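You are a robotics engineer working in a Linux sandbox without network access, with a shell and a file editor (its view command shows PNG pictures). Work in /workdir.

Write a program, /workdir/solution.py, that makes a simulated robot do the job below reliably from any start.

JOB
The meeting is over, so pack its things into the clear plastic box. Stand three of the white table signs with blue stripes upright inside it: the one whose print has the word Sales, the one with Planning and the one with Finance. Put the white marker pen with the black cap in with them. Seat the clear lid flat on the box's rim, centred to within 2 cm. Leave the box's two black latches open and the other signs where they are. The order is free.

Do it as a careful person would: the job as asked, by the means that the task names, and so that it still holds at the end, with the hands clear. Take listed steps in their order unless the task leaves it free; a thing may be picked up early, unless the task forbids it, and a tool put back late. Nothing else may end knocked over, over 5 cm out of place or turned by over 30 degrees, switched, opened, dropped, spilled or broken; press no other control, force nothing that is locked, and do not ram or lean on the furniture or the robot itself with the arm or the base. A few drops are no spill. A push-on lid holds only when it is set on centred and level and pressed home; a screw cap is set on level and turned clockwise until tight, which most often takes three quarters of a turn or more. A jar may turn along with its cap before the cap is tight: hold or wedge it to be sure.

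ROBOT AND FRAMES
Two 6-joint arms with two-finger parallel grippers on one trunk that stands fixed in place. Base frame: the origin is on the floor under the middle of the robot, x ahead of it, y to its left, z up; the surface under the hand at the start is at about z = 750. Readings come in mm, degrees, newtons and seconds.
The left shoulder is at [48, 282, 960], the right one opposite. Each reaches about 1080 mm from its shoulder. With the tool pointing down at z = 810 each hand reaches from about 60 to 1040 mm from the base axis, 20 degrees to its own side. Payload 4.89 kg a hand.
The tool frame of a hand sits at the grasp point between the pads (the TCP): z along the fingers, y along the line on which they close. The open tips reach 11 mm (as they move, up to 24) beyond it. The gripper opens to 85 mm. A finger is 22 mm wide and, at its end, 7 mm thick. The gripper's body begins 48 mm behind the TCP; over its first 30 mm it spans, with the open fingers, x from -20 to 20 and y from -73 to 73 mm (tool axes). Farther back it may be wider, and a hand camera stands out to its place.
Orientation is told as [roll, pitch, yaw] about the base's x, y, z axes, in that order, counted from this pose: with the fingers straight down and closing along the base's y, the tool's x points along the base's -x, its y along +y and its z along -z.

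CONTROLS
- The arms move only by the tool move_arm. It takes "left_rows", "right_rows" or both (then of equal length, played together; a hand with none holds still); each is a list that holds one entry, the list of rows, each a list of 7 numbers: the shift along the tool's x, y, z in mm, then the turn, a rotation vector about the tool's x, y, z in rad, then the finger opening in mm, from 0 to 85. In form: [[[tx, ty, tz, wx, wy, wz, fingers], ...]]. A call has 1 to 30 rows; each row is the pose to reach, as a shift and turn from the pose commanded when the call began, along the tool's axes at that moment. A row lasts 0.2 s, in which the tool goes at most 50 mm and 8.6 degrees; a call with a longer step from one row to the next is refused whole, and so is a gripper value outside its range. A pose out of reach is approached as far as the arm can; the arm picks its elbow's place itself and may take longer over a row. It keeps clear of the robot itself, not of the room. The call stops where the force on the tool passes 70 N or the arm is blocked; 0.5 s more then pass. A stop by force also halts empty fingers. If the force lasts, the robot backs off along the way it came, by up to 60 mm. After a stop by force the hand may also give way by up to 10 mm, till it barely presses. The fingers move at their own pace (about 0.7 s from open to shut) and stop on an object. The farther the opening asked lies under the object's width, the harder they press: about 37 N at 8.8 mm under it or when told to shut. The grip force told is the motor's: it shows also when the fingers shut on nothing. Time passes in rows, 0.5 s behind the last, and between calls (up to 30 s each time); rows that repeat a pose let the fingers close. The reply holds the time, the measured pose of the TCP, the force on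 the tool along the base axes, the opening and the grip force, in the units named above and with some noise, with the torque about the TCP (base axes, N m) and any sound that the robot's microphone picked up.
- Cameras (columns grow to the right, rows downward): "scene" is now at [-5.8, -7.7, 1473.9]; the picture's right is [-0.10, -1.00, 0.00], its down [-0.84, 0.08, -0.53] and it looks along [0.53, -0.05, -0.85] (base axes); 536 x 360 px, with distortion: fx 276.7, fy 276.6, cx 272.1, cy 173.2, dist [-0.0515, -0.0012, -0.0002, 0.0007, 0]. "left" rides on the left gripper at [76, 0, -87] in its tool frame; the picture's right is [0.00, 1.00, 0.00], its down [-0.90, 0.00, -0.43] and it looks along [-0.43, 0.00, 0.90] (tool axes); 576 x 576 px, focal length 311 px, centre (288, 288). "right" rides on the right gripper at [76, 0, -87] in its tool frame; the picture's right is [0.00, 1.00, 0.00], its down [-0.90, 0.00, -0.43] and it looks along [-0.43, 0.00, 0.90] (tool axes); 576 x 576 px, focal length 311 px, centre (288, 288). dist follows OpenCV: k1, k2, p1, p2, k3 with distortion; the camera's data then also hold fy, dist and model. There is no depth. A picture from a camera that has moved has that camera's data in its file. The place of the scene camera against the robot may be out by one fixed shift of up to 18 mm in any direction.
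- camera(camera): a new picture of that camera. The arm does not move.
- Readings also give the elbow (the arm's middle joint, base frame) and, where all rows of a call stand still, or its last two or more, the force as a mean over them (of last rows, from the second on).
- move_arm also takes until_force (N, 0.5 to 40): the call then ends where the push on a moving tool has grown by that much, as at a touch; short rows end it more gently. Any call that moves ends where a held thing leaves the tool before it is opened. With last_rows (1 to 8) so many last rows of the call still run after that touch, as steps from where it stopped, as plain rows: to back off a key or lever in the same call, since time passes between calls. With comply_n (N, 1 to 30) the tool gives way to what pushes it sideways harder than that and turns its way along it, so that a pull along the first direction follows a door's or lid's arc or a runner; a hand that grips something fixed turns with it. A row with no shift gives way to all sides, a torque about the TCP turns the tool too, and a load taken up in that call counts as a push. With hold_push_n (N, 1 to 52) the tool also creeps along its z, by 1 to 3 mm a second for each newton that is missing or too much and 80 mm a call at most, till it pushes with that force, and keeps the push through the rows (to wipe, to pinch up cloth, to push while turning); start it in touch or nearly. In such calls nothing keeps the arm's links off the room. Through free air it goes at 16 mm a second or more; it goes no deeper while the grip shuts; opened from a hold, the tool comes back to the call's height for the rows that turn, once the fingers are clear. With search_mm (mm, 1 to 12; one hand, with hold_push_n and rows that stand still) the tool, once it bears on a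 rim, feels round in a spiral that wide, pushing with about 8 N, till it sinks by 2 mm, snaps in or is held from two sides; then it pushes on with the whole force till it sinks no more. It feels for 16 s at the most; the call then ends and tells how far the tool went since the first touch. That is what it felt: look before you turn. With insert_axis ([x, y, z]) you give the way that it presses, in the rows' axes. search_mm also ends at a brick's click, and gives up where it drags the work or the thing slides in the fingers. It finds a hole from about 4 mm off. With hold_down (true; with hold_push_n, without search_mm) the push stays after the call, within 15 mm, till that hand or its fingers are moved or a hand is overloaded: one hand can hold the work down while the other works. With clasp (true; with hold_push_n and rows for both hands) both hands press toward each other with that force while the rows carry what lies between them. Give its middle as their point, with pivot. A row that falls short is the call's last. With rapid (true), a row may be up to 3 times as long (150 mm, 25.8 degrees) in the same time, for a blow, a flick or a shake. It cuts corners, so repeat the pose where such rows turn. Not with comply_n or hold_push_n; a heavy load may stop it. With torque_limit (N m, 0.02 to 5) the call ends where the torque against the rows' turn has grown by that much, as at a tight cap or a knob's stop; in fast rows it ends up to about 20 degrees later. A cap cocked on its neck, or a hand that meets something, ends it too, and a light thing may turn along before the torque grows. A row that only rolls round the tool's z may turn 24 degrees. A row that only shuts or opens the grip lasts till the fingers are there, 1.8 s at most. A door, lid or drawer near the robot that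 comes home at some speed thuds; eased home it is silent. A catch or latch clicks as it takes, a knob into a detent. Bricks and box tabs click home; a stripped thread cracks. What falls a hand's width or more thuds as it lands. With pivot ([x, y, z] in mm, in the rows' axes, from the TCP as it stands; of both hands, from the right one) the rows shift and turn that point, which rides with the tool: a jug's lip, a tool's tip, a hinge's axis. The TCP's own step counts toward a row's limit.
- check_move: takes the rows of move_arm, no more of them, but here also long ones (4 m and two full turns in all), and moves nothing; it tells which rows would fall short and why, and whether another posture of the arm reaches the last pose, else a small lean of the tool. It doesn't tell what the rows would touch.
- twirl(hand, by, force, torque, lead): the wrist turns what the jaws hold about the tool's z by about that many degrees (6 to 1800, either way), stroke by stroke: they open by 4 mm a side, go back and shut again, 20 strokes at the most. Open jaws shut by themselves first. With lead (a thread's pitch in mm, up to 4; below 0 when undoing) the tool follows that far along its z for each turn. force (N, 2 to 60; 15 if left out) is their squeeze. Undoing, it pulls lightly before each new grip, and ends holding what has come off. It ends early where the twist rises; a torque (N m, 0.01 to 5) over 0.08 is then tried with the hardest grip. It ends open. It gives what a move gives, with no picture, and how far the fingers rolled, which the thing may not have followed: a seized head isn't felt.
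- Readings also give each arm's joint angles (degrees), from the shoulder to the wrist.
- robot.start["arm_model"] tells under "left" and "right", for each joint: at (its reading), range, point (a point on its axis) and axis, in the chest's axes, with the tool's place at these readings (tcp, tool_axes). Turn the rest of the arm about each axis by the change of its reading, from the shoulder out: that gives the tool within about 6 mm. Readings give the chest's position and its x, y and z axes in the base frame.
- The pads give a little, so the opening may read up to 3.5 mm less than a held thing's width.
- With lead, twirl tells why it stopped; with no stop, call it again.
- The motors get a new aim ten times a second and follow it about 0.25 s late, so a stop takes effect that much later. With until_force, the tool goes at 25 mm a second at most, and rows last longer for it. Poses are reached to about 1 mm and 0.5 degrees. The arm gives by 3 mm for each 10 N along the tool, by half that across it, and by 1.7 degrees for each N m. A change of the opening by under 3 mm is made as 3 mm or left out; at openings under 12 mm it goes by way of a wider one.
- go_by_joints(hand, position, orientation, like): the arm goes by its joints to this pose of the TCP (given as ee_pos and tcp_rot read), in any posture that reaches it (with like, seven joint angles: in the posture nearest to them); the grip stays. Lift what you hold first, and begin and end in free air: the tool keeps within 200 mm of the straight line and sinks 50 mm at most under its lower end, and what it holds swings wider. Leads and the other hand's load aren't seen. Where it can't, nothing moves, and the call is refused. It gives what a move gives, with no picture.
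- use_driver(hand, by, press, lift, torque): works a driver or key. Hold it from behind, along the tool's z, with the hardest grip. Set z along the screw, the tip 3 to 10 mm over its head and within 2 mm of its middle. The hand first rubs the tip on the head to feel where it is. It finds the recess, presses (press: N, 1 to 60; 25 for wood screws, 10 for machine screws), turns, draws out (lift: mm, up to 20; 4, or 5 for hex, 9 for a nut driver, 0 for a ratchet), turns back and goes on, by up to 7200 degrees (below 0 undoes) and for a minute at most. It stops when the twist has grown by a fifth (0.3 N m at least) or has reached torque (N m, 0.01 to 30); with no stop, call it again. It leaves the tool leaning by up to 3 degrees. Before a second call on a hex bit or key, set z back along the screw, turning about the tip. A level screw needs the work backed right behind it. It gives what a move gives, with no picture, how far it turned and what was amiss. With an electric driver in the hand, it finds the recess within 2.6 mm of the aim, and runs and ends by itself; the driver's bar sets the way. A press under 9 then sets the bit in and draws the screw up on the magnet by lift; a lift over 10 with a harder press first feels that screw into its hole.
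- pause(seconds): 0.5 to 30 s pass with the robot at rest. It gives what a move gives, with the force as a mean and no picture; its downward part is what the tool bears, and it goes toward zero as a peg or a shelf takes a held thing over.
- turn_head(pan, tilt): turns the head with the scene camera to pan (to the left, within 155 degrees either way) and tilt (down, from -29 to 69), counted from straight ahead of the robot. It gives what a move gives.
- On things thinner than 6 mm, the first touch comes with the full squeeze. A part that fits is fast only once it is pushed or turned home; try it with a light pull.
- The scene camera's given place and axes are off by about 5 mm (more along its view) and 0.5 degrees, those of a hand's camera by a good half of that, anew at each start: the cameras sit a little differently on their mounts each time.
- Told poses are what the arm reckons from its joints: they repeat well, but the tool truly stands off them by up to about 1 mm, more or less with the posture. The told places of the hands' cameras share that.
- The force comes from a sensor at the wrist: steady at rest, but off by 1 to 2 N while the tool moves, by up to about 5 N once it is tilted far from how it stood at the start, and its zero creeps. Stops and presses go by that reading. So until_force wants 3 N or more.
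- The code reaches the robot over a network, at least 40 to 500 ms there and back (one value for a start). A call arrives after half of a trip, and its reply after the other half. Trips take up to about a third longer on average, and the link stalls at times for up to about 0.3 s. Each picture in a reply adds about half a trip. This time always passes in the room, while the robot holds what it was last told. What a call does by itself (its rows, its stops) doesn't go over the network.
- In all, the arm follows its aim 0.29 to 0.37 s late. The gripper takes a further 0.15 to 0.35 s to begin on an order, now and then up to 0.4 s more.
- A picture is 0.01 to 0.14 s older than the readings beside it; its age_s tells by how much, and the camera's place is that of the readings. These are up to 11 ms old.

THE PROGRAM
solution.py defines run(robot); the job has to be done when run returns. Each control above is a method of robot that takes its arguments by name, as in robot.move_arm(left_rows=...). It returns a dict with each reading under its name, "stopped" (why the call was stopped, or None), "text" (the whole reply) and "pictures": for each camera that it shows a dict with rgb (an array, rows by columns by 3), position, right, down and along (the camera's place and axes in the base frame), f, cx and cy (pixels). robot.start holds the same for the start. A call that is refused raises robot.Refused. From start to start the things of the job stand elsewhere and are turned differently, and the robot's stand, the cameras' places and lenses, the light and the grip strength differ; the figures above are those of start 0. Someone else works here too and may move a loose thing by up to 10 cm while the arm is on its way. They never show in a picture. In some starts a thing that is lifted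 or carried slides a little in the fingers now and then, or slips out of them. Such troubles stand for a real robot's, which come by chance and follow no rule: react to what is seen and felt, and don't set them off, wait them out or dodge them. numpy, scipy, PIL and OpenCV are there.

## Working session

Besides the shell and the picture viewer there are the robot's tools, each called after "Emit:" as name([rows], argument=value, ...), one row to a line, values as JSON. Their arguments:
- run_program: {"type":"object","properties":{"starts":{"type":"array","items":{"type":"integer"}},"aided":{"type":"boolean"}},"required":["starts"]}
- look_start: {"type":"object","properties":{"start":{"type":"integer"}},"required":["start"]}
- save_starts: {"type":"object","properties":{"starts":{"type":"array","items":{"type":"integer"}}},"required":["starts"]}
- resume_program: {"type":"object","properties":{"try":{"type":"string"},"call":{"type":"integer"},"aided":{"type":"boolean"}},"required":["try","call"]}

Start 0 reads:
time_s: 0.0
left_ee_pos: [502.5, 247.9, 1152.7]
left_tcp_rot: [-0.1, 0.0, -0.1]
left_ft_force: [0.0, 0.0, 0.0]
left_torque: [0.0, 0.0, 0.0]
left_gripper_width: 85.2
left_gripper_force: 0.0
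left_joint angles: [4.8, -4.9, 0.0, 93.3, 88.3, 89.9, 4.8]
left_elbow: [23.0, 415.9, 1383.0]
right_ee_pos: [518.6, -212.6, 1139.3]
right_tcp_rot: [0.0, 0.0, 0.0]
right_ft_force: [0.0, 0.0, 0.0]
right_torque: [0.0, 0.0, 0.0]
right_gripper_width: 85.2
right_gripper_force: 0.0
right_joint angles: [8.9, -0.9, 0.0, 91.4, 90.5, 90.0, 8.9]
right_elbow: [52.0, -414.1, 1385.0]
chest position: [-0.0, -0.0, 959.8]
chest axes: [[1.0, -0.0002, 0.0], [0.0002, 1.0, 0.0], [0.0, 0.0, 1.0]]
head pan, tilt: [-5.5, 57.8]
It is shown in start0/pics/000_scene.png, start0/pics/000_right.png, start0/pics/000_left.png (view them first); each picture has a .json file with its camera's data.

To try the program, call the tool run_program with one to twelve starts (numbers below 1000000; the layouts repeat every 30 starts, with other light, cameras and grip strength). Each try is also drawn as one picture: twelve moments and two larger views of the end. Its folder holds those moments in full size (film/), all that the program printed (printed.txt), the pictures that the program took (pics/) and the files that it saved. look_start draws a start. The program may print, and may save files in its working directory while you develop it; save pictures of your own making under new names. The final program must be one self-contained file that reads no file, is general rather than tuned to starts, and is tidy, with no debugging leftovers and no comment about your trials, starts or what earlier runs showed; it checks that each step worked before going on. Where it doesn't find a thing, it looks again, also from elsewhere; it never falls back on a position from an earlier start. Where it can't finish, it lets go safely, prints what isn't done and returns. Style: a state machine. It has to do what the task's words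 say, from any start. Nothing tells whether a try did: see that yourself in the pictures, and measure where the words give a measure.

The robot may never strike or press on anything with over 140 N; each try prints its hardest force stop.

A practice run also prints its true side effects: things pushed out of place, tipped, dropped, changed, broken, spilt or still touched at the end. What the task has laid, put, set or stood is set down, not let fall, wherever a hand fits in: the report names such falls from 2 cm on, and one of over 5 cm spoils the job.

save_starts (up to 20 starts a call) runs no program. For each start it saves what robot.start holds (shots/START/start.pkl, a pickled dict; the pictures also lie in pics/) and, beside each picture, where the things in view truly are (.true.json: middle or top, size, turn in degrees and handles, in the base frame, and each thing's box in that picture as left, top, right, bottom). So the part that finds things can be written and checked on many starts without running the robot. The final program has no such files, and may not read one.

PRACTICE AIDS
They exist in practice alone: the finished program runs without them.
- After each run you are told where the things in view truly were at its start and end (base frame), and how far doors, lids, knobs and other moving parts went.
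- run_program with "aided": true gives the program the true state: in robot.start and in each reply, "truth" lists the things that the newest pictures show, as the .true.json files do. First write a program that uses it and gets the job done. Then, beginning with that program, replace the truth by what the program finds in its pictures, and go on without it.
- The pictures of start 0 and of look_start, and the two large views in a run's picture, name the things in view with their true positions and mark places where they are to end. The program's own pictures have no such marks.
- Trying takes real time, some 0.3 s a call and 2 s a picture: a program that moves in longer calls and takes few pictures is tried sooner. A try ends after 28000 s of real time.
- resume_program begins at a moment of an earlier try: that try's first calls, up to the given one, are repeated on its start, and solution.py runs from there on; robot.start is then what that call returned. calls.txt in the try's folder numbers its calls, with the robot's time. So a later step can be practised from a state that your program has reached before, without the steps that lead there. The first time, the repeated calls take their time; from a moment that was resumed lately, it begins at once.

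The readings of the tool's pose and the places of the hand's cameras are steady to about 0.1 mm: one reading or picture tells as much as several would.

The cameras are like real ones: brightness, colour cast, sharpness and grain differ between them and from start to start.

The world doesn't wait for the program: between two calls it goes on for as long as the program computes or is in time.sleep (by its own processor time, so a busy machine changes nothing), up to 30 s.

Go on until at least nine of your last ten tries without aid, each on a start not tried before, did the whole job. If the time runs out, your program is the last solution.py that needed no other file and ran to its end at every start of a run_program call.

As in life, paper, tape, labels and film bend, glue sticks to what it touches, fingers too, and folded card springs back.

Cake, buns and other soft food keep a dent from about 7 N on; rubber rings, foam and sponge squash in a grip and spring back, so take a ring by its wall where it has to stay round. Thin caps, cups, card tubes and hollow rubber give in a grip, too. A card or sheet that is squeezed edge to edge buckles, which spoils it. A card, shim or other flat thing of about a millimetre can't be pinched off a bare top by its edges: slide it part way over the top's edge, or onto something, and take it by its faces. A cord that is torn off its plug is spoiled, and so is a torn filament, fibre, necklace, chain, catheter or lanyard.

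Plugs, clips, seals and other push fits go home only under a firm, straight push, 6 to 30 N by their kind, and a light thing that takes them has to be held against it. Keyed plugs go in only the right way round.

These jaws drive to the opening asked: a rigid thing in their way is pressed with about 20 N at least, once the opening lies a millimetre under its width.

```bash
cd /workdir; ls -laR . | head -50; cat start0/pics/*.json; nproc; free -g; python3 -c "import cv2, scipy, numpy, PIL; print(cv2.__version__, scipy.__version__, numpy.__version__, PIL.__version__)"; python3 --version; pip list 2>/dev/null
```

```text
.:
total 16
drwxr-xr-x  4 agent agent 4096 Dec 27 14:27 .
drwxr-xr-x 22 root  root  4096 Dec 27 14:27 ..
drwxr-xr-x  2 agent agent 4096 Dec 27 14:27 pics
drwxr-xr-x  3 agent agent 4096 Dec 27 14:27 start0

./pics:
total 8
drwxr-xr-x 2 agent agent 4096 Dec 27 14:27 .
drwxr-xr-x 4 agent agent 4096 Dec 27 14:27 ..

./start0:
total 12
drwxr-xr-x 3 agent agent 4096 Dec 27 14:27 .
drwxr-xr-x 4 agent agent 4096 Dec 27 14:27 ..
drwxr-xr-x 2 agent agent 4096 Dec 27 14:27 pics

./start0/pics:
total 1108
drwxr-xr-x 2 agent agent   4096 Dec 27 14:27 .
drwxr-xr-x 3 agent agent   4096 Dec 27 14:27 ..
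-rw-r--r-- 1 agent agent    193 Jan  1  1970 000_left.json
-rw-r--r-- 1 agent agent 361951 Jan  1  1970 000_left.png
-rw-r--r-- 1 agent agent    193 Jan  1  1970 000_right.json
-rw-r--r-- 1 agent agent 487899 Jan  1  1970 000_right.png
-rw-r--r-- 1 agent agent    275 Jan  1  1970 000_scene.json
-rw-r--r-- 1 agent agent 255162 Jan  1  1970 000_scene.png
{"position": [425.6, 248.7, 1239.2], "right": [0.0027, 1.0, -0.0009], "down": [0.9033, -0.0021, 0.4291], "along": [0.4291, -0.002, -0.9033], "f": 311.2, "cx": 288.0, "cy": 288.0, "age_s": 0.04}{"position": [441.8, -212.6, 1225.6], "right": [0.0019, 1.0, -0.0], "down": [0.9032, -0.0016, 0.4293], "along": [0.4293, -0.0008, -0.9032], "f": 311.2, "cx": 288.0, "cy": 288.0, "age_s": 0.018}{"position": [-5.8, -7.7, 1473.9], "right": [-0.0956, -0.9954, 0.0], "down": [-0.8423, 0.0809, -0.5329], "along": [0.5304, -0.0509, -0.8462], "f": 276.7, "cx": 272.1, "cy": 173.2, "fy": 276.6, "dist": [-0.0515, -0.0012, -0.0002, 0.0007, 0], "model": "radial", "age_s": 0.032}2
               total        used        free      shared  buff/cache   available
Mem:               3           0           3           0           0           3
Swap:              0           0           0
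4.12.0 1.16.1 2.3.5 12.3.0
Python 3.13.15
```

View /workdir/start0/pics/000_scene.png

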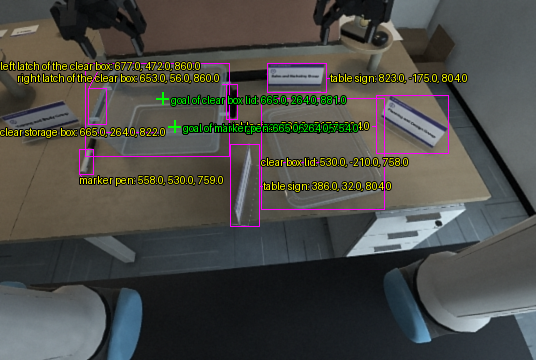

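View /workdir/start0/pics/000_left.png

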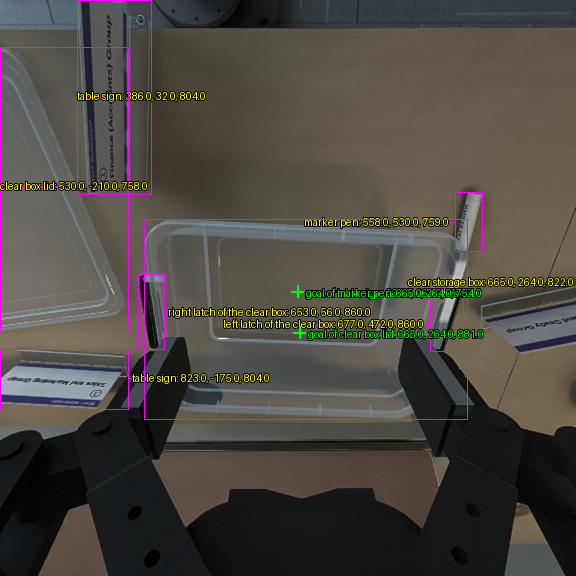

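View /workdir/start0/pics/000_right.png

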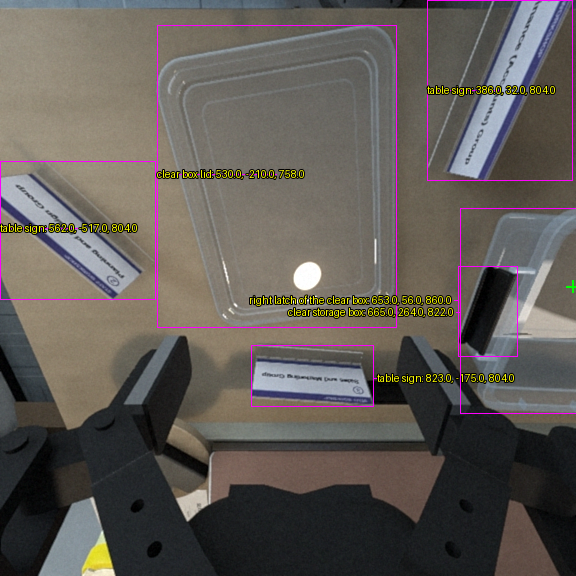

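Emit:
save_starts(starts=[0,1,2,3,4,5,6,7,8,9,10,11,12,13,14,15,16,17,18,19])

```text
shots/0: start.pkl, pics/000_scene.true.json, pics/000_right.true.json, pics/000_left.true.json
shots/1: start.pkl, pics/000_scene.true.json, pics/000_right.true.json, pics/000_left.true.json
shots/2: start.pkl, pics/000_scene.true.json, pics/000_right.true.json, pics/000_left.true.json
shots/3: start.pkl, pics/000_scene.true.json, pics/000_right.true.json, pics/000_left.true.json
shots/4: start.pkl, pics/000_scene.true.json, pics/000_right.true.json, pics/000_left.true.json
shots/5: start.pkl, pics/000_scene.true.json, pics/000_right.true.json, pics/000_left.true.json
shots/6: start.pkl, pics/000_scene.true.json, pics/000_right.true.json, pics/000_left.true.json
shots/7: start.pkl, pics/000_scene.true.json, pics/000_right.true.json, pics/000_left.true.json
shots/8: start.pkl, pics/000_scene.true.json, pics/000_right.true.json, pics/000_left.true.json
shots/9: start.pkl, pics/000_scene.true.json, pics/000_right.true.json, pics/000_left.true.json
shots/10: start.pkl, pics/000_scene.true.json, pics/000_right.true.json, pics/000_left.true.json
shots/11: start.pkl, pics/000_scene.true.json, pics/000_right.true.json, pics/000_left.true.json
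shots/12: start.pkl, pics/000_scene.true.json, pics/000_right.true.json, pics/000_left.true.json
shots/13: start.pkl, pics/000_scene.true.json, pics/000_right.true.json, pics/000_left.true.json
shots/14: start.pkl, pics/000_scene.true.json, pics/000_right.true.json, pics/000_left.true.json
shots/15: start.pkl, pics/000_scene.true.json, pics/000_right.true.json, pics/000_left.true.json
shots/16: start.pkl, pics/000_scene.true.json, pics/000_right.true.json, pics/000_left.true.json
shots/17: start.pkl, pics/000_scene.true.json, pics/000_right.true.json, pics/000_left.true.json
shots/18: start.pkl, pics/000_scene.true.json, pics/000_right.true.json, pics/000_left.true.json
shots/19: start.pkl, pics/000_scene.true.json, pics/000_right.true.json, pics/000_left.true.json
```

Emit:
look_start(start=1)

```text
time_s: 0.0
left_ee_pos: [520.7, 208.2, 1106.2]
left_tcp_rot: [0.0, 0.0, 0.0]
left_ft_force: [0.0, 0.0, 0.0]
left_torque: [0.0, 0.0, 0.0]
left_gripper_width: 85.3
left_gripper_force: 0.1
left_joint angles: [9.4, -0.2, 0.0, 95.6, 95.4, 90.0, 9.4]
left_elbow: [56.9, 413.0, 1385.0]
right_ee_pos: [568.1, -214.2, 1154.7]
right_tcp_rot: [0.1, -0.1, 0.0]
right_ft_force: [0.0, 0.0, 0.0]
right_torque: [0.0, 0.0, 0.0]
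right_gripper_width: 85.3
right_gripper_force: 0.1
right_joint angles: [7.9, 5.3, 0.0, 82.7, 88.2, 90.0, 7.8]
right_elbow: [97.8, -408.1, 1383.0]
chest position: [-0.2, -0.0, 959.9]
chest axes: [[1.0, -0.0002, 0.0], [0.0002, 1.0, 0.0], [0.0, 0.0, 1.0]]
head pan, tilt: [-10.5, 56.3]
pictures: runs/002_start1/pics/000_scene.png, runs/002_start1/pics/000_right.png, runs/002_start1/pics/000_left.png
```

```bash
cd /workdir; ls shots/0 shots/0/pics; cat shots/0/pics/000_scene.true.json; echo; cat shots/0/pics/000_left.true.json; echo; python3 -c "
import pickle
d=pickle.load(open('shots/0/start.pkl','rb'))
for k,v in d.items():
    if k=='pictures':
        for c,p in v.items(): print(c,{a:(b if a!='rgb' else b.shape) for a,b in p.items()})
    else: print(k,':',v)
"
```

```text
shots/0:
pics
start.pkl

shots/0/pics:
000_left.json
000_left.png
000_left.true.json
000_right.json
000_right.png
000_right.true.json
000_scene.json
000_scene.png
000_scene.true.json
{"time_s": 0.0, "things": [{"name": "table sign", "centre": [823.0, -175.0, 804.0], "size": [200.0, 50.0, 108.0], "yaw": 85.0, "tilt": 0, "foot_top_z": [750.0, 857.0], "box": [267, 63, 326, 92]}, {"name": "storage box", "top": [665.0, 264.0, 754.0], "size": [311.0, 221.0], "yaw": -93.0}, {"name": "table sign", "centre": [562.0, -517.0, 804.0], "size": [200.0, 50.0, 108.0], "yaw": 40.0, "tilt": 0, "foot_top_z": [750.0, 857.0], "box": [376, 95, 448, 153]}, {"name": "table sign", "centre": [386.0, 32.0, 804.0], "size": [200.0, 50.0, 108.0], "yaw": 167.0, "tilt": 0, "foot_top_z": [750.0, 857.0], "box": [230, 144, 259, 226]}, {"name": "marker pen", "centre": [558.0, 530.0, 759.0], "size": [19.0, 19.0, 116.0], "yaw": -90.0, "tilt": 90, "foot_top_z": [749.0, 770.0], "box": [79, 149, 93, 174]}, {"name": "clear box lid", "centre":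 [530.0, -210.0, 758.0], "size": [395.0, 305.0, 16.0], "yaw": 8.0, "tilt": 0, "foot_top_z": [750.0, 766.0], "box": [261, 98, 384, 209]}, {"name": "rim of the clear storage box", "top": [665.0, 264.0, 881.0], "size": [401.0, 311.0], "yaw": -93.0}, {"name": "clear storage box", "centre": [665.0, 264.0, 822.0], "size": [413.0, 295.0, 145.0], "yaw": -93.0, "tilt": 0, "foot_top_z": [750.0, 895.0], "box": [85, 63, 229, 156]}, {"name": "right latch of the clear box", "centre": [653.0, 56.0, 860.0], "handles": [[654.0, 58.0, 848.0]], "moves": "turns", "axis": [1.0, -0.06, 0.0], "pivot": [654.0, 62.0, 874.0], "now": 158.0, "shut_open": [0.0, 158.0], "box": [226, 84, 237, 119]}, {"name": "left latch of the clear box", "centre": [677.0, 472.0, 860.0], "handles": [[677.0, 470.0, 848.0]], "moves": "turns", "axis": [-1.0, 0.06, 0.0], "pivot": [676.0, 466.0, 874.0], "now": 158.0, "shut_open": [0.0, 158.0], "box": [88, 88, 106, 124]}]}
{"time_s": 0.0, "things": [{"name": "table sign", "centre": [823.0, -175.0, 804.0], "size": [200.0, 50.0, 108.0], "yaw": 85.0, "tilt": 0, "foot_top_z": [750.0, 857.0], "box": [0, 349, 128, 409]}, {"name": "storage box", "top": [665.0, 264.0, 754.0], "size": [311.0, 221.0], "yaw": -93.0}, {"name": "table sign", "centre": [562.0, -517.0, 804.0], "size": [200.0, 50.0, 108.0], "yaw": 40.0, "tilt": 0, "foot_top_z": [750.0, 857.0]}, {"name": "table sign", "centre": [386.0, 32.0, 804.0], "size": [200.0, 50.0, 108.0], "yaw": 167.0, "tilt": 0, "foot_top_z": [750.0, 857.0], "box": [77, 0, 151, 194]}, {"name": "marker pen", "centre": [558.0, 530.0, 759.0], "size": [19.0, 19.0, 116.0], "yaw": -90.0, "tilt": 90, "foot_top_z": [749.0, 770.0], "box": [455, 192, 482, 251]}, {"name": "clear box lid", "centre": [530.0, -210.0, 758.0], "size": [395.0, 305.0, 16.0], "yaw": 8.0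, "tilt": 0, "foot_top_z": [750.0, 766.0], "box": [0, 47, 128, 331]}, {"name": "rim of the clear storage box", "top": [665.0, 264.0, 881.0], "size": [401.0, 311.0], "yaw": -93.0}, {"name": "clear storage box", "centre": [665.0, 264.0, 822.0], "size": [413.0, 295.0, 145.0], "yaw": -93.0, "tilt": 0, "foot_top_z": [750.0, 895.0], "box": [144, 219, 467, 419]}, {"name": "right latch of the clear box", "centre": [653.0, 56.0, 860.0], "handles": [[654.0, 58.0, 848.0]], "moves": "turns", "axis": [1.0, -0.06, 0.0], "pivot": [654.0, 62.0, 874.0], "now": 158.0, "shut_open": [0.0, 158.0], "box": [138, 274, 164, 349]}, {"name": "left latch of the clear box", "centre": [677.0, 472.0, 860.0], "handles": [[677.0, 470.0, 848.0]], "moves": "turns", "axis": [-1.0, 0.06, 0.0], "pivot": [676.0, 466.0, 874.0], "now": 158.0, "shut_open": [0.0, 158.0], "box": [430, 288, 463, 351]}]}
stopped : None
text : time_s: 0.0
left_ee_pos: [502.5, 247.9, 1152.7]
left_tcp_rot: [-0.1, 0.0, -0.1]
left_ft_force: [0.0, 0.0, 0.0]
left_torque: [0.0, 0.0, 0.0]
left_gripper_width: 85.2
left_gripper_force: 0.0
left_joint angles: [4.8, -4.9, 0.0, 93.3, 88.3, 89.9, 4.8]
left_elbow: [23.0, 415.9, 1383.0]
right_ee_pos: [518.6, -212.6, 1139.3]
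right_tcp_rot: [0.0, 0.0, 0.0]
right_ft_force: [0.0, 0.0, 0.0]
right_torque: [0.0, 0.0, 0.0]
right_gripper_width: 85.2
right_gripper_force: 0.0
right_joint angles: [8.9, -0.9, 0.0, 91.4, 90.5, 90.0, 8.9]
right_elbow: [52.0, -414.1, 1385.0]
chest position: [-0.0, -0.0, 959.8]
chest axes: [[1.0, -0.0002, 0.0], [0.0002, 1.0, 0.0], [0.0, 0.0, 1.0]]
head pan, tilt: [-5.5, 57.8]
time_s : 0.0
left_ee_pos : [502.5, 247.9, 1152.7]
left_tcp_rot : [-0.1, 0.0, -0.1]
left_ft_force : [0.0, 0.0, 0.0]
left_torque : [0.0, 0.0, 0.0]
left_gripper_width : 85.2
left_gripper_force : 0.0
left_joint angles : [4.8, -4.9, 0.0, 93.3, 88.3, 89.9, 4.8]
left_elbow : [23.0, 415.9, 1383.0]
right_ee_pos : [518.6, -212.6, 1139.3]
right_tcp_rot : [0.0, 0.0, 0.0]
right_ft_force : [0.0, 0.0, 0.0]
right_torque : [0.0, 0.0, 0.0]
right_gripper_width : 85.2
right_gripper_force : 0.0
right_joint angles : [8.9, -0.9, 0.0, 91.4, 90.5, 90.0, 8.9]
right_elbow : [52.0, -414.1, 1385.0]
chest position : [-0.0, -0.0, 959.8]
chest axes : [[1.0, -0.0002, 0.0], [0.0002, 1.0, 0.0], [0.0, 0.0, 1.0]]
head pan, tilt : [-5.5, 57.8]
scene {'position': array([  -5.8,   -7.7, 1473.9]), 'right': array([-0.0956, -0.9954,  0.    ]), 'down': array([-0.8423,  0.0809, -0.5329]), 'along': array([ 0.5304, -0.0509, -0.8462]), 'f': 276.7, 'cx': 272.1, 'cy': 173.2, 'fy': 276.6, 'dist': array([-0.0515, -0.0012, -0.0002,  0.0007,  0.    ]), 'model': 'radial', 'age_s': 0.032, 'rgb': (360, 536, 3)}
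right {'position': array([ 441.8, -212.6, 1225.6]), 'right': array([ 0.0019,  1.    , -0.    ]), 'down': array([ 0.9032, -0.0016,  0.4293]), 'along': array([ 4.293e-01, -8.000e-04, -9.032e-01]), 'f': 311.2, 'cx': 288.0, 'cy': 288.0, 'age_s': 0.018, 'rgb': (576, 576, 3)}
left {'position': array([ 425.6,  248.7, 1239.2]), 'right': array([ 2.7e-03,  1.0e+00, -9.0e-04]), 'down': array([ 0.9033, -0.0021,  0.4291]), 'along': array([ 0.4291, -0.002 , -0.9033]), 'f': 311.2, 'cx': 288.0, 'cy': 288.0, 'age_s': 0.04, 'rgb': (576, 576, 3)}
arm_model : {'left': {'at': [4.8, -4.93, 0.0, 93.28, 88.35, 89.94, 4.76], 'range': [[-170.0, 170.0], [-95.0, 112.0], [0.0, 0.0], [2.0, 164.0], [-66.0, 273.0], [-170.0, 170.0], [-175.0, 175.0]], 'point': [[60.0, 420.0, 0.0], [48.5, 282.5, 0.0], [48.5, 282.5, 0.0], [23.0, 416.1, 423.4], [413.5, 383.3, 434.7], [402.9, 256.7, 434.7], [502.5, 248.3, 334.7]], 'axis': [[0.0, 0.0, -1.0], [0.0837, 0.9965, 0.0], [0.0, 0.0, 0.0], [0.0837, 0.9965, 0.0], [-0.0837, -0.9965, 0.0], [0.9965, -0.0837, -0.0001], [0.0002, 0.001, 1.0]], 'slides': [False, False, False, False, False, False, False], 'tcp': [502.5, 248.1, 192.6], 'tool_axes': [[-1.0, 0.0007, 0.0002], [0.0007, 1.0, -0.001], [-0.0002, -0.001, -1.0]]}, 'right': {'at': [8.92, -0.9, 0.0, 91.42, 90.53, 90.0, 8.92], 'range': [[-170.0, 170.0], [-95.0, 112.0], [0.0, 0.0], [2.0, 164.0], [-66.0, 273.0], [-170.0, 170.0], [-175.0, 175.0]], 'point': [[60.0, -420.0, 0.0], [38.6, -283.7, 0.0], [38.6, -283.7, 0.0], [52.3, -414.1, 424.9], [439.6, -353.3, 421.4], [419.9, -227.9, 421.4], [518.7, -212.4, 321.4]], 'axis': [[0.0, 0.0, 1.0], [-0.1551, 0.9879, 0.0], [0.0, 0.0, 0.0], [-0.1551, 0.9879, 0.0], [0.1551, -0.9879, 0.0], [-0.9879, -0.1551, -0.0002], [0.0002, 0.0, -1.0]], 'slides': [False, False, False, False, False, False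, False], 'tcp': [518.7, -212.4, 179.4], 'tool_axes': [[-1.0, 0.0001, -0.0002], [0.0001, 1.0, 0.0], [0.0002, 0.0, -1.0]]}}
```

Emit:
save_starts(starts=[20,21,22,23,24,25,26,27,28,29])

```text
shots/20: start.pkl, pics/000_scene.true.json, pics/000_right.true.json, pics/000_left.true.json
shots/21: start.pkl, pics/000_scene.true.json, pics/000_right.true.json, pics/000_left.true.json
shots/22: start.pkl, pics/000_scene.true.json, pics/000_right.true.json, pics/000_left.true.json
shots/23: start.pkl, pics/000_scene.true.json, pics/000_right.true.json, pics/000_left.true.json
shots/24: start.pkl, pics/000_scene.true.json, pics/000_right.true.json, pics/000_left.true.json
shots/25: start.pkl, pics/000_scene.true.json, pics/000_right.true.json, pics/000_left.true.json
shots/26: start.pkl, pics/000_scene.true.json, pics/000_right.true.json, pics/000_left.true.json
shots/27: start.pkl, pics/000_scene.true.json, pics/000_right.true.json, pics/000_left.true.json
shots/28: start.pkl, pics/000_scene.true.json, pics/000_right.true.json, pics/000_left.true.json
shots/29: start.pkl, pics/000_scene.true.json, pics/000_right.true.json, pics/000_left.true.json
```

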